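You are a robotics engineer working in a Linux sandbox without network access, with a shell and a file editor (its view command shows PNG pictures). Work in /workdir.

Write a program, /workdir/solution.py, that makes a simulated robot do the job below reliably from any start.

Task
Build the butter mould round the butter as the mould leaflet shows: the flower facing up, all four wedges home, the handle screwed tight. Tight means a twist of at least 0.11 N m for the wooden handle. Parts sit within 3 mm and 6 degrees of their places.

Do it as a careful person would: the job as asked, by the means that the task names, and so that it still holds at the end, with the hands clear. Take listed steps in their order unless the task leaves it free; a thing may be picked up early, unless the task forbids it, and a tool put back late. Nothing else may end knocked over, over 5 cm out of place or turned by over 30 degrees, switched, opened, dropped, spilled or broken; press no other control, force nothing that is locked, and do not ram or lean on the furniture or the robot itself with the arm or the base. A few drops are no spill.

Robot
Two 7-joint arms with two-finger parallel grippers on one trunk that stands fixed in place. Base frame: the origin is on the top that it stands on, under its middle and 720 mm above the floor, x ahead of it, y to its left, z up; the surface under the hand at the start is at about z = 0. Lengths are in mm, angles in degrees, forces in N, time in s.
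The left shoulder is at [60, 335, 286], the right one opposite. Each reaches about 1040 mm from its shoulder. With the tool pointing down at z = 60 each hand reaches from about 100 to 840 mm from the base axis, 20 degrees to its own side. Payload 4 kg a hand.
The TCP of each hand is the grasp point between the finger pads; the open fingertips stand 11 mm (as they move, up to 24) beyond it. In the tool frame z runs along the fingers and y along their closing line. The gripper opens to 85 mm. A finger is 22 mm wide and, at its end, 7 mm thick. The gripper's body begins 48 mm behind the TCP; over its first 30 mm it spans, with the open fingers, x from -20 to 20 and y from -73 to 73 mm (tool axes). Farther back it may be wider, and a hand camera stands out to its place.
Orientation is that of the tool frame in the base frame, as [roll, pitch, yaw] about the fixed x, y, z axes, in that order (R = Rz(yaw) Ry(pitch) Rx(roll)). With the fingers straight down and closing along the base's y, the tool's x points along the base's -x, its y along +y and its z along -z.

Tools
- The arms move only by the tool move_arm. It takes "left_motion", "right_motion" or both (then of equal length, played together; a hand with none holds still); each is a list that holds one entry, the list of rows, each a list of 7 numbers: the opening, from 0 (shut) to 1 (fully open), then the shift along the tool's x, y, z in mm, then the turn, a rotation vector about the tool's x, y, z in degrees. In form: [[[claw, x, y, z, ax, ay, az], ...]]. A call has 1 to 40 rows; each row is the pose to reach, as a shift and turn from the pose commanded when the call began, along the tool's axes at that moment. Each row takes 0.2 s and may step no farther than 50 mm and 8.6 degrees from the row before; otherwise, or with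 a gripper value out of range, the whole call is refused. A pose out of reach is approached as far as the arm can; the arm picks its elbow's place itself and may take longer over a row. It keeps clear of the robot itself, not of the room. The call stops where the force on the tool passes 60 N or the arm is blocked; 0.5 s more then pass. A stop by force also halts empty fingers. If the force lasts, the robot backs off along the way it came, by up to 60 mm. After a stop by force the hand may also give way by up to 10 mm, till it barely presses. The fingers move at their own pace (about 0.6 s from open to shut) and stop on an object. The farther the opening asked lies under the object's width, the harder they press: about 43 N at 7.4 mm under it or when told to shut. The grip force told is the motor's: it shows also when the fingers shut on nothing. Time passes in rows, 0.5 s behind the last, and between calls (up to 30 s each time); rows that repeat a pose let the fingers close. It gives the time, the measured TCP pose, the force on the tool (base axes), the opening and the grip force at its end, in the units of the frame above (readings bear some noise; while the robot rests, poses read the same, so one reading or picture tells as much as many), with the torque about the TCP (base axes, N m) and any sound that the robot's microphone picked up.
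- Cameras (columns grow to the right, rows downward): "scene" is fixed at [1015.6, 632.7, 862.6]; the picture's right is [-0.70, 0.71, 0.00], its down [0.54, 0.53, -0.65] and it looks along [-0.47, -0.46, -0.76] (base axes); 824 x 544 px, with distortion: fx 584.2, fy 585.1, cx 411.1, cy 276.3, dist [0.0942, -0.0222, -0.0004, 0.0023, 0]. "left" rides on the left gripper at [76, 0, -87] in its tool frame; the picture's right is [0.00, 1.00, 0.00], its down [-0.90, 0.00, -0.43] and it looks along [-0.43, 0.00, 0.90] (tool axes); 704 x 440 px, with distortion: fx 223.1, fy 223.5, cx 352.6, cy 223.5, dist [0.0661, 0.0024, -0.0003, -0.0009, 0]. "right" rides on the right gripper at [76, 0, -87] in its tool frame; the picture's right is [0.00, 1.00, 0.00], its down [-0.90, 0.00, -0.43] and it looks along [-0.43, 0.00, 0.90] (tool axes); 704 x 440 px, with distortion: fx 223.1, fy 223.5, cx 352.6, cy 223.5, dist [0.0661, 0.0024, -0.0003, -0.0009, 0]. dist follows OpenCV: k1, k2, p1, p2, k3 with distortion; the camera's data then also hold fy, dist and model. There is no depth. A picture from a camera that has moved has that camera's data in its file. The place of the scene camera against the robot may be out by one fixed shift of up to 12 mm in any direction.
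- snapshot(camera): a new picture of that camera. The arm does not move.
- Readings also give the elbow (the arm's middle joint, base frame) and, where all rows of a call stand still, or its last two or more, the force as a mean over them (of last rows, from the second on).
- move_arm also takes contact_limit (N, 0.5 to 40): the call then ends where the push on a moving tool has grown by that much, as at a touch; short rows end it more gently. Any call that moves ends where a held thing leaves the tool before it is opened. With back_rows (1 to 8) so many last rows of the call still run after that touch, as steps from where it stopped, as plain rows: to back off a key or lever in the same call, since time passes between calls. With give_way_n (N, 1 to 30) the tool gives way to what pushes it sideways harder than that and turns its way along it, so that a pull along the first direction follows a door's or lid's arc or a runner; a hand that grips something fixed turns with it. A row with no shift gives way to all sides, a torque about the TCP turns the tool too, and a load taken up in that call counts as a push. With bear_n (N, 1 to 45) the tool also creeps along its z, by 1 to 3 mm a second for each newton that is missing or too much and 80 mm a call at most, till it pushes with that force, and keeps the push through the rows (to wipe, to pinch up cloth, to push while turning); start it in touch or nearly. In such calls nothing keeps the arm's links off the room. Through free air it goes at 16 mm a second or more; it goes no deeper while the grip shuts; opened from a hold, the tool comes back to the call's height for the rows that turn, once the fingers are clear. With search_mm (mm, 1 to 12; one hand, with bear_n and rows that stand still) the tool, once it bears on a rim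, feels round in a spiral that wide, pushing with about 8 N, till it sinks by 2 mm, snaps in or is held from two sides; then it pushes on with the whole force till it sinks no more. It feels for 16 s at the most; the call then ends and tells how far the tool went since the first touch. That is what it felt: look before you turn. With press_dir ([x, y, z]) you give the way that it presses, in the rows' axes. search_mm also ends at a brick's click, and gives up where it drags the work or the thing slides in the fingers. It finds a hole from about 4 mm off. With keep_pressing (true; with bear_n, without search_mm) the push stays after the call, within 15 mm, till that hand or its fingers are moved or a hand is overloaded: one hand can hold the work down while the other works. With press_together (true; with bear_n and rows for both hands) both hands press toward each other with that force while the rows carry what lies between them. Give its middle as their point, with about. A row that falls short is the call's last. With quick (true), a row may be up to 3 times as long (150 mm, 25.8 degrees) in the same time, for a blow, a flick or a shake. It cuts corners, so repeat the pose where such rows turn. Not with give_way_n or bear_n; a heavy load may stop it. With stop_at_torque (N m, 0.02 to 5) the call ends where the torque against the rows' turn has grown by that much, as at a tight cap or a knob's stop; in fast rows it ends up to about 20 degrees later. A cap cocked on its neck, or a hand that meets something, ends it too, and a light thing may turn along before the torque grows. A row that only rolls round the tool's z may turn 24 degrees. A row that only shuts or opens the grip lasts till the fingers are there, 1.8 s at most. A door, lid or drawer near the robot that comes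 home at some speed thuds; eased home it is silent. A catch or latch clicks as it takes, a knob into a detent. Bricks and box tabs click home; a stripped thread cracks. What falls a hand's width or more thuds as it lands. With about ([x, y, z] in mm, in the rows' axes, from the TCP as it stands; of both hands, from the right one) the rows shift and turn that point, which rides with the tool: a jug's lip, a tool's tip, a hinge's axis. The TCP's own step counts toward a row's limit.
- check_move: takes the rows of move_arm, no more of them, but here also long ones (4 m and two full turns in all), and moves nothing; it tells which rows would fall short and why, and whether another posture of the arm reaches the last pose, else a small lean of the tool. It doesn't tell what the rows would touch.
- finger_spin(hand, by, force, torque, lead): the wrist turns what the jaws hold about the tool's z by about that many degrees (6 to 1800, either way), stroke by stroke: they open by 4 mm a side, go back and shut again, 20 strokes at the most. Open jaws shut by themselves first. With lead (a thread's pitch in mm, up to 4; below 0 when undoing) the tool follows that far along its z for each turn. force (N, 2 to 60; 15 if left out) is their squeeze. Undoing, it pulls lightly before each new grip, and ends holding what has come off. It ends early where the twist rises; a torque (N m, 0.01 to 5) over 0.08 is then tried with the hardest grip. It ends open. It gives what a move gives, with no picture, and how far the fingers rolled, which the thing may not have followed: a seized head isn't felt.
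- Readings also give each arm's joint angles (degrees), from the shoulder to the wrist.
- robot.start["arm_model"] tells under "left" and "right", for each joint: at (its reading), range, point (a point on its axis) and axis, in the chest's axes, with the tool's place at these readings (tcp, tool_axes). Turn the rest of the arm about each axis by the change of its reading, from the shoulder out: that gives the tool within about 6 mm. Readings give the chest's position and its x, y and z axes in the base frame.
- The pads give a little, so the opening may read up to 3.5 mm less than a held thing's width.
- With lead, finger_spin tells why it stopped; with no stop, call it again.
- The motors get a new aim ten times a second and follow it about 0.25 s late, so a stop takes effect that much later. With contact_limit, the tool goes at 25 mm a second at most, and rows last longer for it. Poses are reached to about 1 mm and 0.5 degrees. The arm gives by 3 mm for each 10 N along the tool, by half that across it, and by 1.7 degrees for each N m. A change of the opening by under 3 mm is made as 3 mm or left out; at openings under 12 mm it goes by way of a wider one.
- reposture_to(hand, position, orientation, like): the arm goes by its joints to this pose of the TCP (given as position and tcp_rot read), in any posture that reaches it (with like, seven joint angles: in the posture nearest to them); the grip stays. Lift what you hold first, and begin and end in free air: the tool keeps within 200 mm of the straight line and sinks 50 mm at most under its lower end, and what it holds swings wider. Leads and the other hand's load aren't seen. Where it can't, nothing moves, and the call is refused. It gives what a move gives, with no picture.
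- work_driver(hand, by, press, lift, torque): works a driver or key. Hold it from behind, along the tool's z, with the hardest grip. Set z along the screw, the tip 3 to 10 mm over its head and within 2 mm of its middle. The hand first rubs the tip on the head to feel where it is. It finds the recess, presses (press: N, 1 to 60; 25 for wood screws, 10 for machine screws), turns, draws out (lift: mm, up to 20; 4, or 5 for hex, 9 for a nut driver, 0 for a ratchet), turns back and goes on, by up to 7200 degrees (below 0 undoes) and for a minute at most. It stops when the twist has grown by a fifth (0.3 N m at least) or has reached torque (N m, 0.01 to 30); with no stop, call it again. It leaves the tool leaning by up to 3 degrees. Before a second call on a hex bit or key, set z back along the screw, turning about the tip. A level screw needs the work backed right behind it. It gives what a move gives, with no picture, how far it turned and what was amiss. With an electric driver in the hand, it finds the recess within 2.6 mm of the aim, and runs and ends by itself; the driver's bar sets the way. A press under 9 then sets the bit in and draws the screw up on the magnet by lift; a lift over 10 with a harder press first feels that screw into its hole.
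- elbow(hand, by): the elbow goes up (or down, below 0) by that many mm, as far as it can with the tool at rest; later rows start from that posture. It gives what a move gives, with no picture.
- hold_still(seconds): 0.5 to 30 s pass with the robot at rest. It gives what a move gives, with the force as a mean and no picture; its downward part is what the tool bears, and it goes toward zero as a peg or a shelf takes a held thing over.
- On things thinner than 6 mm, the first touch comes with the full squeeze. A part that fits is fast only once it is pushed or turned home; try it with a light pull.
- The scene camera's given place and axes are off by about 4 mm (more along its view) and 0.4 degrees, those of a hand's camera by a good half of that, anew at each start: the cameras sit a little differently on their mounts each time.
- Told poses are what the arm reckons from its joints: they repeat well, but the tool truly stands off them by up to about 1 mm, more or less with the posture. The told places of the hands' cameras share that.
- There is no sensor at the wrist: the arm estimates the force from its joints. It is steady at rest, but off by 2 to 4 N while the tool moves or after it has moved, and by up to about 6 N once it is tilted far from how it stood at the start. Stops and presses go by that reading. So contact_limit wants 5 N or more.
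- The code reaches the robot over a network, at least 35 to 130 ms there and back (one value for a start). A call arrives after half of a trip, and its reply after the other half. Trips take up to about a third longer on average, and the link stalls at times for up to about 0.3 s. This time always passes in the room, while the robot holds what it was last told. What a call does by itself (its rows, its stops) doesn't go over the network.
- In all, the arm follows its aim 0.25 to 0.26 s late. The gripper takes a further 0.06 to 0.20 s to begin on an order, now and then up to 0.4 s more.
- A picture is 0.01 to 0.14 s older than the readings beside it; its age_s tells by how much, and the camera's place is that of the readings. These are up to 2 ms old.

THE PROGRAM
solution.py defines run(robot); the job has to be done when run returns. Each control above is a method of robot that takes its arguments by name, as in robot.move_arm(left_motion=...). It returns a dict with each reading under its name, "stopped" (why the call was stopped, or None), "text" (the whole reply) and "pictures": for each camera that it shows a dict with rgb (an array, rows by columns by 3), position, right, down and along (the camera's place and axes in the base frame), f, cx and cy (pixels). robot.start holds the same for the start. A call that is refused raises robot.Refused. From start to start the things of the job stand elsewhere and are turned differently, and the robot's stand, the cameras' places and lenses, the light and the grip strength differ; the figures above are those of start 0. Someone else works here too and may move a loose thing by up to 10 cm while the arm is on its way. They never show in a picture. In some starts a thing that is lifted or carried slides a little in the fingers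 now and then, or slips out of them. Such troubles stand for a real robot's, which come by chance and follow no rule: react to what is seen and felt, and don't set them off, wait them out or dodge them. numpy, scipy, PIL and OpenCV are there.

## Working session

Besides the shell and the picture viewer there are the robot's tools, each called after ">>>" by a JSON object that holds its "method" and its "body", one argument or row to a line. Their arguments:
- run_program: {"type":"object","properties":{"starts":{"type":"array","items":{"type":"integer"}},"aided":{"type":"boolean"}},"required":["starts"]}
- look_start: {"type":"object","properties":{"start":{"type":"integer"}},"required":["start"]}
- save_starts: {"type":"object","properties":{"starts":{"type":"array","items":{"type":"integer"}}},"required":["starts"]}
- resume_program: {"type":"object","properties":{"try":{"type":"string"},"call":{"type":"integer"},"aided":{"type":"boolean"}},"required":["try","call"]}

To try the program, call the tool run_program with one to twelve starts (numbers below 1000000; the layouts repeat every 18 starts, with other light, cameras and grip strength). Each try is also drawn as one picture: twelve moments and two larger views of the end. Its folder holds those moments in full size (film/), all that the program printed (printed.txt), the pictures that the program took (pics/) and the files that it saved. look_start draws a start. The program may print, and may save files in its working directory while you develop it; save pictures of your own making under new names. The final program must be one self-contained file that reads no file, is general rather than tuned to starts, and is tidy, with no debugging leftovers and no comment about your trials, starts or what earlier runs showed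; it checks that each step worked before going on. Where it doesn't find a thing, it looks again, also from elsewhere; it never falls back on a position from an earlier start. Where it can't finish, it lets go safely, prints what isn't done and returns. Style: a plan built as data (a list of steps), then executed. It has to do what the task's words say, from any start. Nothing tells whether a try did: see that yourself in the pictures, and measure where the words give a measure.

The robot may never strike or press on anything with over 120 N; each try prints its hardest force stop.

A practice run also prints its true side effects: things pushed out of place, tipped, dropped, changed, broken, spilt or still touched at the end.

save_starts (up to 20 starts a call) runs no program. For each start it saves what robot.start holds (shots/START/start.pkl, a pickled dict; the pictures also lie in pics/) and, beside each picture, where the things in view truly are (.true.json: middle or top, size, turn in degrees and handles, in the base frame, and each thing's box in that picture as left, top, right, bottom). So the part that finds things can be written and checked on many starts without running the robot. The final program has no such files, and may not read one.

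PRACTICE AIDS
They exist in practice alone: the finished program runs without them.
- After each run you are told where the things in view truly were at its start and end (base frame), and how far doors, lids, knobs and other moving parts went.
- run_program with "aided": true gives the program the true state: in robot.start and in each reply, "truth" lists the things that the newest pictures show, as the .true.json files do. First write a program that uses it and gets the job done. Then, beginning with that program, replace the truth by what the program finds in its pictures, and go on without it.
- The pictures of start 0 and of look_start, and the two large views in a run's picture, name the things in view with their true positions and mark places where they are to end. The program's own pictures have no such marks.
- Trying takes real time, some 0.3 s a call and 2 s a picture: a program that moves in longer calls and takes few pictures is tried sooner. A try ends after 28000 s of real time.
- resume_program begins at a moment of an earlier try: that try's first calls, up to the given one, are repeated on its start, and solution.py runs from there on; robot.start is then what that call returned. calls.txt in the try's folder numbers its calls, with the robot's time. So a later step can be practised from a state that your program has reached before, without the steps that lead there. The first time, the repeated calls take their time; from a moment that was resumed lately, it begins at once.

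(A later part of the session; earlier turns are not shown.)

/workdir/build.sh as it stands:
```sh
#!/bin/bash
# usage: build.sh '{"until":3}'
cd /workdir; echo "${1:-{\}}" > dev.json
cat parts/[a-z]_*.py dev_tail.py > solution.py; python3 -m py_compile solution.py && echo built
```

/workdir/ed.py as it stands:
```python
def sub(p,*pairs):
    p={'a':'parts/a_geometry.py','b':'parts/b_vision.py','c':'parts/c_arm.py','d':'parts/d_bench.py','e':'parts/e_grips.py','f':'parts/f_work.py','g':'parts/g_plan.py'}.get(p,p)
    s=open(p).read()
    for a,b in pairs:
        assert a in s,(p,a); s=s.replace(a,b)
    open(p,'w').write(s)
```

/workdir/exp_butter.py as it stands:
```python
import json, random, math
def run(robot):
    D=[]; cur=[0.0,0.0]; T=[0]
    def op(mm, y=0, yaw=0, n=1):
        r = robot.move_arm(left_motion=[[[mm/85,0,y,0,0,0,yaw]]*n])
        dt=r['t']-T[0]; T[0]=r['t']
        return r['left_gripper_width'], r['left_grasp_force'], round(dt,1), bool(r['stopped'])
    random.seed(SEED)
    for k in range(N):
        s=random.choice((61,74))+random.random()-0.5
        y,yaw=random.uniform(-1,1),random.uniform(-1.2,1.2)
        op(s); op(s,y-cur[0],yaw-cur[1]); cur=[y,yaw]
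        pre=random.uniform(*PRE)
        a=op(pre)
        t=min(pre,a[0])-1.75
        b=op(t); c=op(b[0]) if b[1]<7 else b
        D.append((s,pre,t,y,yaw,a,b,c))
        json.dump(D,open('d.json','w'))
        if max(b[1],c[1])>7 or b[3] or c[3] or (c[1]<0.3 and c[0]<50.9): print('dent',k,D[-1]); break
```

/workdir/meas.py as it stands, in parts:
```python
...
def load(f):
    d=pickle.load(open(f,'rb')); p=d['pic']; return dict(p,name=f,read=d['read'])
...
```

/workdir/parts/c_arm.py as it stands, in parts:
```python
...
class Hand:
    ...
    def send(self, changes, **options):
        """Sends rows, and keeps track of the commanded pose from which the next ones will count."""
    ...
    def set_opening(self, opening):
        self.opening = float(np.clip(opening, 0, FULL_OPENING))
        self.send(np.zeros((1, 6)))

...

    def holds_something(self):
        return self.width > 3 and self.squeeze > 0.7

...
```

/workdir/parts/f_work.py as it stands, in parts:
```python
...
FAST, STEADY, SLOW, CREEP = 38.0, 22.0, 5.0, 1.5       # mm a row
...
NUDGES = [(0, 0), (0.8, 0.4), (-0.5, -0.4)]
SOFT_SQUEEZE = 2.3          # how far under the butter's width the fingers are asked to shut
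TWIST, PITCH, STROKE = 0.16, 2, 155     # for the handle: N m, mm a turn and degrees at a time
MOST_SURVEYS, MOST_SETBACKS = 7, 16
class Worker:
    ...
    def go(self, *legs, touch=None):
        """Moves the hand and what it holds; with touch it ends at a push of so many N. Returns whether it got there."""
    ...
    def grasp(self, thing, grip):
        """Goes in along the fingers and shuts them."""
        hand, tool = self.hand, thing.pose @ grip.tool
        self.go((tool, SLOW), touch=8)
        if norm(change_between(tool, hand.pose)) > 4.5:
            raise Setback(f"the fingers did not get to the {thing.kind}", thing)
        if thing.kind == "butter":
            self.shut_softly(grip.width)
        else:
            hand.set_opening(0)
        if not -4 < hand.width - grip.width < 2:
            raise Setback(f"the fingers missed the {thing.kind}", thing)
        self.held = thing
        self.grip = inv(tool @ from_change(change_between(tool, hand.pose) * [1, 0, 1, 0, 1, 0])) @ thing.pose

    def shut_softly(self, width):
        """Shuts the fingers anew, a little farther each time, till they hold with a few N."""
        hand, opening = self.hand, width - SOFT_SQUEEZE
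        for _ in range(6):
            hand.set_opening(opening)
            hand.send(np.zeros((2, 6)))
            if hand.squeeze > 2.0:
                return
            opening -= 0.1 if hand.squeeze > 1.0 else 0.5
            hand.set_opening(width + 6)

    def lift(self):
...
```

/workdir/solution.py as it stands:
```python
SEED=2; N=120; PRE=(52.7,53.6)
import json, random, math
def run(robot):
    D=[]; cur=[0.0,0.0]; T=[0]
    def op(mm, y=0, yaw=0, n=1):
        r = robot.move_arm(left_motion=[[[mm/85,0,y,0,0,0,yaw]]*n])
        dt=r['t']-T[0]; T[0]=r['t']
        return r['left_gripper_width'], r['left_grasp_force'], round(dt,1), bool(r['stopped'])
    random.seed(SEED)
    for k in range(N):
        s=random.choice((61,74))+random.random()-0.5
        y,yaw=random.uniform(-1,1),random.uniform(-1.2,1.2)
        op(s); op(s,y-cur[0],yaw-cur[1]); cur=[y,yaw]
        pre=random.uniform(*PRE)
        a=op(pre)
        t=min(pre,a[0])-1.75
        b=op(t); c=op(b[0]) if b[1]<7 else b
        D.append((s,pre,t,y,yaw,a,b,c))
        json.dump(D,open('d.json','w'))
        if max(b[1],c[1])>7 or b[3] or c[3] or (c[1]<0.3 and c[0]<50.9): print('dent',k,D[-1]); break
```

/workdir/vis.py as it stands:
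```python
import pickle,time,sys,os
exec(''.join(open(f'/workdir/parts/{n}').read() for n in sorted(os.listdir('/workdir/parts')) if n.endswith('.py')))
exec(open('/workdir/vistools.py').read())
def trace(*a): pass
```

```bash
cd /workdir; python3 - <<'E'
import json
d=json.load(open('runs/028_start11/d.json'))
print(len(d))
for e in sorted(d,key=lambda e:e[1])[::max(1,len(d)//60)]: print('%.2f %.2f'%(e[1],e[2]), *e[5][:2],'|',*e[6][:3],'|',*e[7][:2])
E
```

```text
120
52.70 50.95 53.2 0.1 | 50.8 2.1 1.4 | 50.8 1.8
52.73 50.98 53.2 0.1 | 51.2 3.0 1.4 | 51.2 2.0
52.74 50.99 52.8 0.0 | 52.8 0.2 0.9 | 52.8 0.1
52.76 51.01 52.8 0.2 | 52.8 0.2 0.9 | 52.8 0.2
52.77 51.02 53.2 0.0 | 50.8 2.2 1.4 | 50.8 2.0
52.78 51.03 53.2 0.0 | 50.8 2.5 1.4 | 50.8 2.0
52.79 51.04 53.2 0.1 | 50.8 2.4 1.3 | 50.8 1.4
52.80 51.05 52.8 0.6 | 52.8 0.2 0.9 | 52.8 0.5
52.82 51.07 53.2 0.0 | 50.8 1.9 1.4 | 50.8 1.5
52.84 51.09 53.2 0.0 | 50.8 1.9 1.4 | 50.8 1.6
52.86 51.11 53.2 0.1 | 50.8 1.8 1.4 | 50.8 1.7
52.88 51.05 52.8 0.1 | 52.8 0.0 0.8 | 52.8 0.0
52.89 51.14 53.2 0.1 | 50.8 1.5 1.4 | 50.8 1.6
52.90 51.15 53.5 0.1 | 50.8 1.6 1.4 | 50.8 2.1
52.91 51.05 52.8 0.1 | 52.8 0.1 0.9 | 52.8 0.1
52.93 51.05 52.8 0.0 | 52.8 0.0 0.9 | 52.8 0.0
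52.93 51.18 53.2 0.0 | 50.8 1.5 1.4 | 50.8 1.9
52.96 51.21 53.2 0.0 | 50.8 1.8 1.4 | 50.8 1.8
52.98 51.23 53.5 0.0 | 51.2 1.8 1.4 | 51.2 1.9
53.00 51.05 52.8 0.0 | 52.8 0.1 0.9 | 52.8 0.1
53.01 51.26 53.2 0.1 | 53.2 0.1 0.9 | 53.2 0.0
53.04 51.29 53.2 0.0 | 53.2 0.0 0.9 | 53.2 0.0
53.05 51.30 53.2 0.1 | 50.8 2.2 1.5 | 50.8 1.8
53.07 51.32 53.2 0.0 | 53.2 0.2 0.9 | 53.2 0.1
53.08 51.05 52.8 0.1 | 52.8 0.0 0.9 | 52.8 0.0
53.11 51.36 53.2 0.0 | 53.2 0.1 0.9 | 53.2 0.0
53.13 51.05 52.8 0.0 | 52.8 0.0 0.9 | 52.8 0.0
53.14 51.39 53.2 0.0 | 53.2 0.1 0.9 | 53.2 0.1
53.14 51.39 53.5 0.1 | 50.8 0.9 1.4 | 50.8 2.2
53.15 51.05 52.8 0.1 | 52.8 0.0 0.8 | 52.8 0.0
53.16 51.41 53.2 0.1 | 53.2 0.0 0.9 | 53.2 0.1
53.19 51.44 53.2 0.0 | 53.2 0.0 0.8 | 53.2 0.0
53.20 51.45 54.0 0.1 | 51.2 1.5 1.4 | 51.2 1.5
53.20 51.45 54.0 0.0 | 51.2 1.5 1.4 | 51.2 1.3
53.23 51.45 53.2 0.0 | 53.2 0.2 0.9 | 53.2 0.0
53.23 51.45 53.2 0.0 | 53.2 0.2 0.9 | 53.2 0.1
53.25 51.45 53.2 0.1 | 53.2 0.0 0.8 | 53.2 0.0
53.25 51.45 53.2 0.2 | 53.2 0.0 0.8 | 53.2 0.1
53.27 51.52 53.5 0.0 | 51.2 1.4 1.4 | 51.2 1.3
53.29 51.54 54.0 0.0 | 51.2 1.2 1.3 | 51.2 0.8
53.31 51.56 53.5 0.0 | 53.5 0.0 0.9 | 53.5 0.0
53.32 51.57 54.0 0.0 | 51.2 1.8 0.9 | 51.2 1.2
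53.34 51.59 54.0 0.0 | 51.2 1.1 1.4 | 51.2 1.4
53.35 51.45 53.2 0.0 | 53.2 0.0 0.9 | 53.2 0.0
53.35 51.60 54.0 0.0 | 51.2 1.4 1.4 | 51.2 1.1
53.39 51.64 54.0 0.0 | 51.2 1.9 1.4 | 51.2 1.5
53.39 51.45 53.2 0.1 | 53.2 0.1 0.9 | 53.2 0.0
53.42 51.45 53.2 0.0 | 53.2 0.0 0.9 | 53.2 0.1
53.42 51.45 53.2 0.0 | 53.2 0.2 0.9 | 53.2 0.1
53.43 51.68 54.0 0.0 | 51.2 1.3 1.4 | 51.2 1.1
53.43 51.68 53.5 0.1 | 51.2 1.0 1.4 | 51.2 1.4
53.43 51.68 53.5 0.1 | 53.5 0.0 0.9 | 53.5 0.1
53.45 51.45 53.2 0.0 | 53.2 0.0 1.0 | 53.2 0.1
53.49 51.74 53.5 0.1 | 53.5 0.1 0.9 | 53.5 0.0
53.49 51.74 54.0 0.0 | 51.2 1.9 1.5 | 51.2 1.3
53.51 51.75 53.5 0.1 | 51.2 1.3 1.4 | 51.2 1.2
53.53 51.78 54.0 0.0 | 51.5 0.9 1.4 | 51.5 1.1
53.54 51.79 54.5 0.0 | 51.5 0.9 1.4 | 51.5 1.4
53.56 51.81 54.0 0.1 | 51.5 0.6 1.4 | 51.5 0.8
53.56 51.81 54.0 0.0 | 51.2 1.2 1.4 | 51.2 1.2
```

```bash
cd /workdir && sed -i 's/t=min(pre,a\[0\])-1.75/t=a[0]-2.15/' exp_butter.py && (echo "SEED=3; N=200; PRE=(52.1,52.9)"; cat exp_butter.py) > solution.py
```

```text
(no output)
```

>>> {"method": "resume_program", "body": {
  "try": "021_start11",
  "call": 85
}}

```text
start 11: the program ran to its end; ended at 707 s after 505 calls; force stops 0; side effects: mould butter broken; picture: runs/029_start11/film.png
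truly, at the start (base frame, mm): mould end middle [484.0, -54.0, 46.0], turned 168.0 degrees; mould side middle [601.0, -80.0, 43.0], turned 78.0 degrees; mould end middle [425.0, -41.0, 46.0], turned 168.0 degrees; mould side middle [542.0, -67.0, 43.0], turned 78.0 degrees; locking wedge middle [605.0, 399.0, 47.0], turned 91.0 degrees; locking wedge middle [605.0, 445.0, 47.0], turned 91.0 degrees; locking wedge middle [604.0, 491.0, 47.0], turned 91.0 degrees; locking wedge middle [603.0, 537.0, 47.0], turned 91.0 degrees; flower plate middle [672.0, 229.0, 8.0], turned -134.0 degrees; cold butter block middle [507.0, 466.0, 29.0], turned -179.0 degrees; mould lid middle [506.0, 551.0, 32.0], turned -179.0 degrees; wooden handle middle [689.0, 378.0, 17.0], turned 61.0 degrees; butter board middle [499.0, 466.0, 21.0], turned 91.0 degrees; mould base middle [500.0, 200.0, 15.0], turned 90.0 degrees; mould leaflet middle [245.0, 224.0, 133.0], turned 89.0 degrees; mould wall board middle [518.0, -62.0, 5.0], turned 78.0 degrees
truly, at the end (base frame, mm): mould end middle [500.0, 140.0, 60.0], turned -90.0 degrees; mould side middle [601.0, -80.0, 43.0], turned 78.0 degrees; mould end middle [500.0, 260.0, 60.0], turned -90.0 degrees; mould side middle [542.0, -67.0, 43.0], turned 78.0 degrees; locking wedge middle [605.0, 399.0, 47.0], turned 91.0 degrees; locking wedge middle [605.0, 445.0, 47.0], turned 91.0 degrees; locking wedge middle [604.0, 491.0, 47.0], turned 91.0 degrees; locking wedge middle [603.0, 537.0, 47.0], turned 91.0 degrees; flower plate middle [500.0, 199.0, 38.0], turned 90.0 degrees; cold butter block middle [512.0, 466.0, 29.0], turned 180.0 degrees; mould lid middle [506.0, 551.0, 32.0], turned -179.0 degrees; wooden handle middle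 [689.0, 378.0, 17.0], turned 61.0 degrees; butter board middle [499.0, 466.0, 21.0], turned 91.0 degrees; mould base middle [500.0, 200.0, 15.0], turned 90.0 degrees; mould leaflet middle [245.0, 224.0, 133.0], turned 89.0 degrees
dent 100 (74.17014917540041, 52.20278095955799, 49.85, -0.21763049340623364, 1.1601838722592663, (52.0, 0.4, 1.3, False), (50.5, 0.0, 1.7, True), (50.5, 0.0, 0.9, False))
```

```bash
cd /workdir; cat > an_b.py <<'E'
import json,sys,collections,numpy as np
d=json.load(open(sys.argv[1]+'/d.json'))
print(len(d), d[-1])
by=collections.defaultdict(list)
for e in d: by[e[5][0]].append(e)
for k in sorted(by):
    es=by[k]; print(k,len(es),'pre %.2f-%.2f'%(min(e[1] for e in es),max(e[1] for e in es)),dict(collections.Counter(e[6][0] for e in es)),'g',np.percentile([(e[6][1]+e[7][1])/2 for e in es],[0,10,50,90,100]).round(1), 'dt',np.mean([e[6][2] for e in es]).round(2))
E
python3 an_b.py runs/029_start11
```

```text
101 [74.17014917540041, 52.20278095955799, 49.85, -0.21763049340623364, 1.1601838722592663, [52.0, 0.4, 1.3, False], [50.5, 0.0, 1.7, True], [50.5, 0.0, 0.9, False]]
52.0 5 pre 52.12-52.29 {50.0: 3, 50.5: 2} g [0.  1.2 3.2 3.5 3.6] dt 1.32
52.5 55 pre 52.11-52.80 {50.5: 35, 52.5: 16, 50.8: 4} g [0.  0.  3.  3.3 4.1] dt 1.16
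52.8 23 pre 52.23-52.90 {50.8: 9, 50.5: 11, 52.8: 3} g [0.  0.5 2.4 2.6 2.8] dt 1.31
53.2 17 pre 52.57-52.88 {50.8: 17} g [1.6 1.7 2.  2.3 2.4] dt 1.32
53.5 1 pre 52.84-52.84 {50.8: 1} g [1.8 1.8 1.8 1.8 1.8] dt 1.4
```

```bash
cd /workdir && python3 - <<'E'
from ed import sub
sub('f',
('''SOFT_SQUEEZE = 2.3          # how far under the butter's width the fingers are asked to shut
''','''SOFT_SQUEEZE = 1.45         # the farthest under the butter's width that the fingers are asked to shut
LEAST_CHANGE = 2.25         # of the opening, that is still made (as 3 mm)
'''),
('''        hand, tool = self.hand, thing.pose @ grip.tool
        self.go((tool, SLOW), touch=8)''','''        hand, tool, width = self.hand, thing.pose @ grip.tool, grip.width
        self.go((tool, SLOW), touch=8)'''),
('''            self.shut_softly(grip.width)
        else:
            hand.set_opening(0)
        if not -4 < hand.width - grip.width < 2:''','''            width = self.shut_softly(width)
        else:
            hand.set_opening(0)
        if not (hand.holds_something() and -4 < hand.width - width < 2):'''),
('''        """Shuts the fingers anew, a little farther each time, till they hold with a few N."""
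        hand, opening = self.hand, width - SOFT_SQUEEZE
        for _ in range(6):
            hand.set_opening(opening)
            hand.send(np.zeros((2, 6)))
            if hand.squeeze > 2.0:
                return
            opening -= 0.1 if hand.squeeze > 1.0 else 0.5
            hand.set_opening(width + 6)
''','''        """Squares the butter between the fingers; then they make their least step from just off its faces,
        anew till they hold with about 2 N. Returns the width that they have met."""
        hand = self.hand
        hand.set_opening(width + 0.3)
        for attempt in range(14):
            hand.set_opening(width + 5 + 0.37 * attempt % 1)
            hand.set_opening(width + 0.8 - 0.1 * (attempt % 3))
            hand.set_opening(max(hand.width - LEAST_CHANGE, width - SOFT_SQUEEZE))
            squeeze = hand.felt_squeeze()
            trace("soft", hand.width, squeeze)
            if squeeze > 1.9 - 0.05 * attempt:
                break
            if hand.width < width - 0.9:
                width -= 0.1 if squeeze > 0.6 else 0.8
        return width
'''))
sub('c',('''    def holds_something(self):''','''    def felt_squeeze(self):
        """The grip force as a mean of three readings."""
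        readings = []
        for _ in range(3):
            self.send(np.zeros((1, 6)))
            readings.append(self.squeeze)
        return np.mean(readings)

    def holds_something(self):'''))
E
./build.sh '{"patience":5}'
```

```text
built
```

>>> {"method": "run_program", "body": {
  "starts": [11,13,14,15],
  "aided": true
}}

```text
start 11: the program ran to its end; ended at 725 s after 353 calls; force stops 0; side effects: none; picture: runs/030_start11/film.png
truly, at the start (base frame, mm): mould end middle [484.0, -54.0, 46.0], turned 168.0 degrees; mould side middle [601.0, -80.0, 43.0], turned 78.0 degrees; mould end middle [425.0, -41.0, 46.0], turned 168.0 degrees; mould side middle [542.0, -67.0, 43.0], turned 78.0 degrees; locking wedge middle [605.0, 399.0, 47.0], turned 91.0 degrees; locking wedge middle [605.0, 445.0, 47.0], turned 91.0 degrees; locking wedge middle [604.0, 491.0, 47.0], turned 91.0 degrees; locking wedge middle [603.0, 537.0, 47.0], turned 91.0 degrees; flower plate middle [672.0, 229.0, 8.0], turned -134.0 degrees; cold butter block middle [507.0, 466.0, 29.0], turned -179.0 degrees; mould lid middle [506.0, 551.0, 32.0], turned -179.0 degrees; wooden handle middle [689.0, 378.0, 17.0], turned 61.0 degrees; butter board middle [499.0, 466.0, 21.0], turned 91.0 degrees; mould base middle [500.0, 200.0, 15.0], turned 90.0 degrees; mould leaflet middle [245.0, 224.0, 133.0], turned 89.0 degrees; mould wall board middle [518.0, -62.0, 5.0], turned 78.0 degrees
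truly, at the end (base frame, mm): mould end middle [500.0, 140.0, 60.0], turned -90.0 degrees; mould side middle [464.0, 201.0, 63.0], turned 90.0 degrees; mould end middle [501.0, 260.0, 60.0], turned -90.0 degrees; mould side middle [537.0, 199.0, 63.0], turned 89.0 degrees; locking wedge middle [551.0, 259.0, 80.0], turned 89.0 degrees; locking wedge middle [551.0, 139.0, 80.0], turned 90.0 degrees; locking wedge middle [450.0, 260.0, 80.0], turned 89.0 degrees; locking wedge middle [449.0, 140.0, 80.0], turned 90.0 degrees; flower plate middle [500.0, 200.0, 38.0], turned 90.0 degrees; cold butter block middle [500.0, 198.0, 65.0], turned 90.0 degrees; mould lid middle [501.0, 200.0, 105.0], turned 88.0 degrees; wooden handle middle [501.0, 200.0, 140.0], turned 16.0 degrees; butter board middle [499.0, 466.0, 21.0], turned 91.0 degrees; mould base middle [500.0, 200.0, 15.0], turned 90.0 degrees; mould leaflet middle [245.0, 224.0, 133.0], turned 89.0 degrees
The mould is built.
cpu 84 calls 353

start 13: the program ran to its end; ended at 689 s after 302 calls; force stops 0; side effects: none; picture: runs/030_start13/film.png
truly, at the start (base frame, mm): mould end middle [474.0, -59.0, 46.0], turned -180.0 degrees; mould side middle [594.0, -58.0, 43.0], turned 90.0 degrees; mould end middle [414.0, -60.0, 46.0], turned -180.0 degrees; mould side middle [534.0, -59.0, 43.0], turned 90.0 degrees; locking wedge middle [615.0, 396.0, 47.0], turned 90.0 degrees; locking wedge middle [615.0, 442.0, 47.0], turned 90.0 degrees; locking wedge middle [615.0, 488.0, 47.0], turned 90.0 degrees; locking wedge middle [615.0, 534.0, 47.0], turned 90.0 degrees; flower plate middle [518.0, 380.0, 18.0], turned 180.0 degrees; cold butter block middle [518.0, 465.0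, 29.0], turned 180.0 degrees; mould lid middle [518.0, 550.0, 32.0], turned 180.0 degrees; wooden handle middle [349.0, 436.0, 17.0], turned 92.0 degrees; butter board middle [510.0, 465.0, 21.0], turned 90.0 degrees; mould leaflet middle [253.0, 215.0, 133.0], turned 87.0 degrees; mould wall board middle [509.0, -59.0, 5.0], turned 90.0 degrees; mould base middle [500.0, 200.0, 15.0], turned 90.0 degrees
truly, at the end (base frame, mm): mould end middle [500.0, 260.0, 60.0], turned -90.0 degrees; mould side middle [464.0, 201.0, 63.0], turned 90.0 degrees; mould end middle [501.0, 140.0, 60.0], turned -90.0 degrees; mould side middle [536.0, 199.0, 63.0], turned 90.0 degrees; locking wedge middle [550.0, 260.0, 80.0], turned 89.0 degrees; locking wedge middle [551.0, 140.0, 80.0], turned 91.0 degrees; locking wedge middle [450.0, 260.0, 80.0], turned 90.0 degrees; locking wedge middle [510.0, 314.0, 5.0], turned -74.0 degrees; cold butter block middle [499.0, 199.0, 65.0], turned 90.0 degrees; mould lid middle [518.0, 550.0, 32.0], turned 180.0 degrees; wooden handle middle [349.0, 436.0, 17.0], turned 92.0 degrees; mould base middle [500.0, 200.0, 15.0], turned 90.0 degrees; mould leaflet middle [253.0, 215.0, 133.0], turned 87.0 degrees; butter board middle [510.0, 465.0, 21.0], turned 90.0 degrees; mould wall board middle [509.0, -59.0, 5.0], turned 90.0 degrees
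Setback: the plate has slipped.
Setback: the wedge has slipped.
Setback: the wedge cannot be gripped where it lies.
Setback: the wedge cannot be gripped where it lies.
Setback: the wedge cannot be gripped where it lies.
Setback: the wedge cannot be gripped where it lies.
cpu 335 calls 302

start 14: the program ran to its end; ended at 853 s after 435 calls; force stops 0; side effects: none; picture: runs/030_start14/film.png
truly, at the start (base frame, mm): mould end middle [474.0, -62.0, 46.0], turned 174.0 degrees; mould side middle [594.0, -74.0, 43.0], turned 84.0 degrees; mould end middle [415.0, -56.0, 46.0], turned 174.0 degrees; mould side middle [534.0, -68.0, 43.0], turned 84.0 degrees; locking wedge middle [615.0, 396.0, 47.0], turned 90.0 degrees; locking wedge middle [615.0, 442.0, 47.0], turned 90.0 degrees; locking wedge middle [615.0, 488.0, 47.0], turned 90.0 degrees; locking wedge middle [615.0, 534.0, 47.0], turned 90.0 degrees; flower plate middle [665.0, 243.0, 8.0], turned -85.0 degrees; cold butter block middle [518.0, 465.0, 29.0], turned 180.0 degrees; mould lid middle [518.0, 550.0, 32.0], turned 180.0 degrees; wooden handle middle [504.0, 659.0, 17.0], turned 95.0 degrees; butter board middle [510.0, 465.0, 21.0], turned 90.0 degrees; mould wall board middle [509.0, -65.0, 5.0], turned 84.0 degrees; mould leaflet middle [252.0, 237.0, 133.0], turned 89.0 degrees; mould base middle [500.0, 200.0, 15.0], turned 90.0 degrees
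truly, at the end (base frame, mm): mould end middle [501.0, 260.0, 60.0], turned -91.0 degrees; mould side middle [464.0, 201.0, 63.0], turned 90.0 degrees; mould end middle [500.0, 140.0, 60.0], turned -91.0 degrees; mould side middle [536.0, 200.0, 63.0], turned 90.0 degrees; locking wedge middle [552.0, 259.0, 80.0], turned 89.0 degrees; locking wedge middle [550.0, 139.0, 80.0], turned 89.0 degrees; locking wedge middle [450.0, 260.0, 80.0], turned 89.0 degrees; locking wedge middle [449.0, 141.0, 80.0], turned 89.0 degrees; mould lid middle [500.0, 200.0, 105.0], turned 89.0 degrees; wooden handle middle [500.0, 200.0, 140.0], turned -47.0 degrees; butter board middle [510.0, 465.0, 21.0], turned 90.0 degrees; mould base middle [500.0, 200.0, 15.0], turned 90.0 degrees; mould leaflet middle [252.0, 237.0, 133.0], turned 89.0 degrees
Setback: the butter has slipped.
Setback: the lid has slipped.
Setback: the lid has slipped.
Setback: the lid has slipped.
The mould is built.
cpu 130 calls 435

start 15: the program ran to its end; ended at 697 s after 344 calls; force stops 0; side effects: none; picture: runs/030_start15/film.png
truly, at the start (base frame, mm): mould end middle [471.0, -70.0, 46.0], turned 173.0 degrees; mould side middle [591.0, -83.0, 43.0], turned 83.0 degrees; mould end middle [412.0, -63.0, 46.0], turned 173.0 degrees; mould side middle [531.0, -77.0, 43.0], turned 83.0 degrees; locking wedge middle [614.0, 379.0, 47.0], turned 88.0 degrees; locking wedge middle [616.0, 425.0, 47.0], turned 88.0 degrees; locking wedge middle [617.0, 471.0, 47.0], turned 88.0 degrees; locking wedge middle [618.0, 517.0, 47.0], turned 88.0 degrees; flower plate middle [517.0, 366.0, 18.0], turned 178.0 degrees; cold butter block middle [519.0, 451.0, 29.0],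 turned 178.0 degrees; mould lid middle [522.0, 535.0, 32.0], turned 178.0 degrees; wooden handle middle [427.0, 394.0, 27.0], turned 3.0 degrees; butter board middle [511.0, 451.0, 21.0], turned 88.0 degrees; mould wall board middle [506.0, -74.0, 5.0], turned 83.0 degrees; mould base middle [500.0, 200.0, 15.0], turned 90.0 degrees; mould leaflet middle [243.0, 216.0, 133.0], turned 86.0 degrees
truly, at the end (base frame, mm): mould end middle [501.0, 260.0, 60.0], turned -90.0 degrees; mould side middle [464.0, 201.0, 63.0], turned 90.0 degrees; mould end middle [500.0, 140.0, 60.0], turned -90.0 degrees; mould side middle [536.0, 199.0, 63.0], turned 90.0 degrees; locking wedge middle [551.0, 259.0, 80.0], turned 90.0 degrees; locking wedge middle [551.0, 139.0, 80.0], turned 90.0 degrees; locking wedge middle [450.0, 260.0, 80.0], turned 90.0 degrees; locking wedge middle [449.0, 139.0, 80.0], turned 90.0 degrees; cold butter block middle [500.0, 198.0, 65.0], turned 90.0 degrees; mould lid middle [501.0, 200.0, 105.0], turned 89.0 degrees; wooden handle middle [501.0, 200.0, 140.0], turned -51.0 degrees; butter board middle [511.0, 451.0, 21.0], turned 88.0 degrees; mould base middle [500.0, 200.0, 15.0], turned 90.0 degrees; mould leaflet middle [243.0, 216.0, 133.0], turned 86.0 degrees
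The mould is built.
cpu 79 calls 344
```

```bash
cd /workdir; grep -h "soft:" runs/030_*/log.txt | tr '\n' ' '; echo; grep -E "SETBACK|hunted|found:|grip:" runs/030_start13/log.txt | tail -22 | cut -c1-230; echo; grep -E "SETBACK|hunted|=== step (3|4|10|11)" runs/030_start14/log.txt | cut -c1-200; cat lg.py sf.py | head -50
```

```text
  soft: 50.80 2.23    soft: 50.40 2.40    soft: 50.80 1.90    soft: 50.80 1.87    soft: 50.80 1.63    soft: 50.80 2.33    soft: 51.20 1.43    soft: 50.70 2.07  
  hunted#82 15s, lost: []
  grip: plate[517.44 379.95  10.32   0.02  -0.06   0.58] terr=0.7 1.40 [ 517.42  379.94   33.42 -179.98   -0.06    0.58] 76 [499.63 200.37  30.28   0.    -0.01 -89.99] [ 499.63  200.37   53.38 -180.     -0.01  -89.99] 
  grip: butter[518.33 465.26   9.48   0.05   0.02   0.03] terr=0.7 1.40 [ 518.34  465.23   37.99 -179.95    0.02    0.03] 74 [499.93 200.03  46.35  -0.02  -0.01 -90.  ] [499.94 200.04  74.87 179.98  -0.01 -90.  ] 
  grip: side[533.79 -59.13   9.68   0.02  -0.01 -89.54] terr=0.9 1.40 [ 533.77  -59.12   69.15 -179.98   -0.01  -89.54] 42 [536.05 199.96  30.25  -0.03  -0.02 -89.93] [536.09 199.97  89.71 179.97  -0.02 -89.93] 
  grip: side[594.14 -58.59   9.53   0.08   0.01 -89.47] terr=1.1 1.40 [ 594.06  -58.6    68.99 -179.92    0.01  -89.47] 42 [463.39 199.75  30.5   -0.03  -0.04 -89.92] [463.42 199.78  89.96 179.97  -0.04 -89.92] 
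  grip: wedge[615.16 395.88  12.05   0.    -0.     2.29] terr=0.2 1.40 [ 615.15  395.88   88.51 -180.     -0.      2.29] 32 [550.42 260.15  44.77  -0.07   0.     0.17] [550.42 260.24 121.23 179.93   0.     0.17] 
  grip: wedge[615.1  441.8   12.3   -0.01  -0.02   1.86] terr=0.3 1.40 [615.07 441.81  88.77 179.99  -0.02   1.86] 32 [550.39 139.95  45.02  -0.08   0.02   0.06] [550.41 140.06 121.48 179.92   0.02   0.06] 
  grip: wedge[615.18 487.84  12.34   0.02  -0.03   0.89] terr=0.3 1.40 [ 615.14  487.82   88.8  -179.98   -0.03    0.89] 32 [449.44 260.14  44.81  -0.05   0.09   0.2 ] [449.56 260.21 121.28 179.95   0.09   0.2 ] 
  grip: wedge[614.91 534.89  12.14   0.01   0.01   5.71] terr=0.9 1.40 [ 614.93  534.88   88.61 -179.99    0.01    5.71] 32 [450.01 139.69  45.33  -0.08   0.09   0.08] [450.13 139.8  121.8  179.92   0.09   0.08] 
  SETBACK the wedge has slipped (resume at call 247) cpu 82
  found: wedge[ 476.63  304.92    5.04  -46.43  -89.99 -117.63] terr=0.5 q=0.78 l=48 n=232 [ 476.63  304.92    5.04  -46.43  -89.99 -117.63] 
  hunted#258 13s, lost: []
  SETBACK the wedge cannot be gripped where it lies (resume at call 260) cpu 151
  found: wedge[476.54 304.92   4.85 -98.64 -89.99 -65.7 ] terr=0.4 q=0.78 l=80 n=231 [476.54 304.92   4.85 -98.64 -89.99 -65.7 ] 
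  hunted#272 12s, lost: []
  SETBACK the wedge cannot be gripped where it lies (resume at call 274) cpu 217
  found: wedge[ 476.81  304.84    4.98 -118.24  -89.99  -45.35] terr=0.7 q=0.78 l=43 n=191 [ 476.81  304.84    4.98 -118.24  -89.99  -45.35] 
  hunted#286 11s, lost: []
  SETBACK the wedge cannot be gripped where it lies (resume at call 288) cpu 277
  found: wedge[ 476.77  305.08    4.97 -143.84  -89.99  -20.1 ] terr=0.8 q=0.82 l=84 n=172 [ 476.77  305.08    4.97 -143.84  -89.99  -20.1 ] 
  hunted#300 10s, lost: []
  SETBACK the wedge cannot be gripped where it lies (resume at call 302) cpu 335

=== step 3 butter (resume at call 80) cpu 53
  SETBACK the butter has slipped (resume at call 102) cpu 54
  hunted#113 9s, lost: []
=== step 3 butter (resume at call 114) cpu 65
=== step 4 far side (resume at call 144) cpu 66
=== step 10 lid (resume at call 274) cpu 76
  SETBACK the lid has slipped (resume at call 284) cpu 78
  hunted#295 12s, lost: []
=== step 10 lid (resume at call 296) cpu 91
  SETBACK the lid has slipped (resume at call 306) cpu 92
  hunted#317 9s, lost: []
=== step 10 lid (resume at call 318) cpu 102
  SETBACK the lid has slipped (resume at call 328) cpu 103
  hunted#339 12s, lost: []
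=== step 10 lid (resume at call 340) cpu 117
=== step 11 handle (resume at call 358) cpu 119
import sys,re
# compact view of a log: lg.py dir from_step to_step [-q]
d=sys.argv[1]; a=int(sys.argv[2]) if len(sys.argv)>2 else -1; b=int(sys.argv[3]) if len(sys.argv)>3 and sys.argv[3][0]!='-' else a
quiet='-q' in sys.argv
cur=-1
for l in open(f'/workdir/runs/{d}/log.txt'):
    l=l.rstrip()
    m=re.match(r'=== step (\d+)',l)
    if m: cur=int(m.group(1))
    if not a<=cur<=b or l.endswith(' look') or ' hold 0' in l: continue
    l=re.sub(r'stopped in row (\d+) \(left hand\): the force on the tool changed by as much as was asked.*',r'TOUCH@\1',l)
    l=l.replace("'contact_limit'",'cl').replace(', ',' ')
    l=l if "-j" in sys.argv else re.sub(r" j7=\S+j=\[.*?\]","",l); l=re.sub(r' t=\S+','',l); l=re.sub(r'\s+',' ',l).replace('[ ','[').replace(' ]',']')
    if l.startswith('#'):
        plain=re.search(r'g=\S+ ?$',l)
        if quiet and plain and ('{' not in l or 'cl: 8' in l): continue
        l=re.sub(r' r=\[.*?\]','',l)
    else:
        l=re.sub(r'(\w+)\[[^\]]*\]( terr=\S+)? q=',r'\1\2 q=',l)
        l=re.sub(r'(\.\d)\d',r'\1',l) if 'q=' not in l else re.sub(r'(?<!q=0)(\.\d)\d',r'\1',l)
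    print(l[:330])
# sf.py dir [-c3] [-f] [-sWxH] items: N = fit overlay, vN = plain view
from vis import *
d=sys.argv[1]; cols=3; full=False; size=(460,300); ims=[]
for a in sys.argv[2:]:
    if a.startswith('-c'): cols=int(a[2:])
    elif a=='-f': full=True
    elif a.startswith('-s'): size=tuple(map(int,a[2:].split('x')))
    elif '_start' in a: d=a
    elif a[0]=='v': ims.append(overlay(getview(d,int(a[1:])),[],size=size,full=True))
    else:
        f=getfit(d,int(a)); ims+=[overlay(v,[(f['shape'],f['pose'])],f['solids'],size,full) for v in f['V']]
sheet(ims,'v/h.png',cols)
```

```bash
cd /workdir && python3 lg.py 030_start14 10 10 | cut -c1-200 | grep -v "review\|elbo" | head -60; python3 sf.py 030_start13 -c2 -s600x380 v296 v298 2>&1 | tail -1; ls runs/030_start13/views | tail -5
```

```text
=== step 10 lid (resume at call 274) cpu 76
 grip: lid[517.2 550.0 10.6 0.0 -0.0 0.1] terr=0.8 1.4 [517.2 550.0 50.6 -179.9 -0.0 0.1] 50 [500.6 199.8 84.0 -0.1 -0.0 -90.3] [500.7 199.9 123.9 179.8 -0.0 -90.3]
#275 move 14 p=[463.1 514.8 123.3] F=[0.7 0.1 0.8] w=49.9 g=0.1
#277 move 4 p=[518.1 550.4 97.9] F=[-0.2 -1.7 1.4] w=49.9 g=0.0
 inspect: lid terr=0.8 q=0.80 l=78 n=240 [517.2 549.3 9.6 -0.0 0.0 -0.3] fit#110
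#279 move 2 p=[517.0 549.3 97.1] F=[0.5 -1.3 0.7] w=49.9 g=0.1
#280 move 12 {cl: 8} p=[517.4 549.5 49.9] F=[-0.9 -0.5 2.5] w=49.9 g=0.1
#281 move 1 p=[517.5 549.6 50.1] F=[-0.8 -0.4 2.4] w=26.0 g=29.3
#282 move 4 p=[517.9 550.0 63.9] F=[0.3 -0.6 -1.1] w=26.0 g=28.7
#283 move 26 p=[517.1 538.6 176.7] F=[0.3 0.8 1.2] w=0.0 g=23.4 stopped in row 9 (left hand): the held thing left the tool; the commanded pose is now the measured one heard: thud
#284 move 1 p=[517.3 538.5 176.7] F=[0.5 1.2 1.3] w=0.0 g=23.0
 SETBACK the lid has slipped (resume at call 284) cpu 78
#285 move 2 p=[517.2 538.5 176.6] F=[0.4 1.2 1.3] w=0.0 g=23.0
#286 move 1 p=[517.2 538.5 176.6] F=[0.3 1.4 1.0] w=7.9 g=0.1
#287 move 5 p=[516.8 538.2 216.7] F=[0.6 -0.4 -0.1] w=7.9 g=0.1
#288 move 15 p=[521.2 580.5 177.6] F=[-0.4 -1.0 0.7] w=85.1 g=0.2
#290 move 17 p=[470.9 580.8 177.7] F=[-0.2 -0.2 0.2] w=85.1 g=0.0
#292 move 7 p=[531.4 480.3 210.3] F=[-1.2 0.1 -0.6] w=85.1 g=0.1
#294 move 16 p=[470.6 470.8 170.1] F=[1.1 -0.3 1.0] w=85.1 g=0.0
 found: lid terr=0.8 q=0.74 l=81 n=499 [515.2 548.9 10.9 0. -0.0 -0.5]
 hunted#295 12s lost: []
#296 move 1 p=[470.8 470.8 170.3] F=[0.8 -0.4 1.1] w=85.1 g=0.0
=== step 10 lid (resume at call 296) cpu 91
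 grip: lid[515.2 548.9 10.9 0. -0.0 -0.5] terr=0.8 1.4 [515.2 548.9 50.9 -180. -0.0 -0.5] 50 [500.6 199.8 84.0 -0.1 -0.0 -90.3] [500.7 199.9 123.9 179.8 -0.0 -90.3]
#297 move 14 p=[460.2 514.6 123.0] F=[0.3 -0.9 1.6] w=49.9 g=0.0
#299 move 4 p=[515.2 548.8 97.8] F=[0.4 -0.1 1.5] w=49.9 g=0.0
 inspect: lid terr=0.8 q=0.76 l=76 n=232 [514.8 548.8 9.8 -0.0 0.0 -0.5] fit#111
#301 move 2 p=[515.0 548.9 96.6] F=[0.6 0.3 1.5] w=49.9 g=0.0
#302 move 12 {cl: 8} p=[514.7 548.5 49.1] F=[-1.1 -0.2 2.1] w=49.9 g=0.1
#303 move 1 p=[515.0 548.4 49.6] F=[-0.3 -0.3 2.0] w=26.0 g=29.0
#304 move 4 p=[514.8 548.8 64.1] F=[0.0 0.4 -1.5] w=26.0 g=29.0
#305 move 26 p=[513.2 505.9 175.7] F=[-0.4 -0.1 0.5] w=0.0 g=20.4 stopped in row 10 (left hand): the held thing left the tool; the commanded pose is now the measured one heard: thud
#306 move 1 p=[513.2 505.8 175.8] F=[-0.6 0.1 0.6] w=0.0 g=21.4
 SETBACK the lid has slipped (resume at call 306) cpu 92
#307 move 2 p=[513.2 505.8 175.6] F=[-0.6 -0.1 0.7] w=0.0 g=20.9
#308 move 1 p=[513.2 505.8 175.6] F=[-0.5 0.2 0.3] w=7.9 g=0.0
#309 move 5 p=[513.2 506.0 216.0] F=[0.4 -0.7 -1.1] w=7.9 g=0.2
#310 move 17 p=[518.9 585.7 169.7] F=[0.6 -0.1 1.3] w=85.1 g=0.0
#312 move 16 p=[468.6 585.8 178.2] F=[0.8 -0.9 0.4] w=85.1 g=0.1
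#314 move 8 p=[528.7 485.7 193.8] F=[1.0 -0.9 1.4] w=84.7 g=0.1
#316 move 17 p=[469.5 475.3 202.1] F=[1.4 0.2 1.4] w=84.7 g=0.1
 found: lid terr=1.2 q=0.75 l=70 n=474 [510.9 545.5 10.8 -0.0 -0.0 5.5]
 hunted#317 9s lost: []
#318 move 1 p=[469.5 475.3 202.2] F=[1.5 0.1 1.4] w=84.7 g=0.1
=== step 10 lid (resume at call 318) cpu 102
 grip: lid[510.9 545.5 10.8 -0.0 -0.0 5.5] terr=1.2 1.4 [510.9 545.5 50.8 179.9 -0.0 5.5] 50 [500.6 199.8 84.0 -0.1 -0.0 -90.3] [500.7 199.9 123.9 179.8 -0.0 -90.3]
#319 move 15 p=[459.9 505.7 122.5] F=[0.6 -0.3 1.0] w=49.9 g=0.0
#321 move 4 p=[511.2 545.3 97.7] F=[-0.6 -0.7 0.9] w=49.9 g=0.0
 inspect: lid terr=1.2 q=0.77 l=76 n=231 [510.8 545.1 10.1 -0.0 0.0 5.2] fit#112
#323 move 2 p=[510.8 545.0 96.8] F=[-0.8 0.0 0.7] w=49.9 g=0.2
#324 move 12 {cl: 8} p=[511.1 545.6 50.0] F=[0.7 0.0 1.5] w=49.9 g=0.1
#325 move 1 p=[511.2 545.4 50.2] F=[0.7 -0.1 1.5] w=26.0 g=28.7
#326 move 4 p=[511.0 545.1 64.2] F=[0.1 -0.8 -1.8] w=26.0 g=28.9
#327 move 26 p=[510.1 545.4 144.2] F=[1.0 -0.1 0.1] w=0.0 g=23.3 stopped in row 5 (left hand): the held thing left the tool; the commanded pose is now the measured one
#328 move 1 p=[510.1 545.5 144.1] F=[0.7 -0.6 -0.5] w=0.0 g=23.0
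 SETBACK the lid has slipped (resume at call 328) cpu 103
#329 move 2 p=[510.0 545.4 144.0] F=[0.8 -0.5 -0.1] w=0.0 g=23.3
#330 move 1 p=[510.0 545.4 143.9] F=[0.7 -0.7 -0.2] w=7.9 g=0.0
#331 move 5 p=[509.6 545.4 184.3] F=[1.0 -0.5 -0.2] w=7.9 g=0.1
#332 move 14 p=[548.0 587.0 170.0] F=[0.3 -1.3 0.4] w=85.1 g=0.1
286.pkl
294.pkl
296.pkl
298.pkl
300.pkl
```

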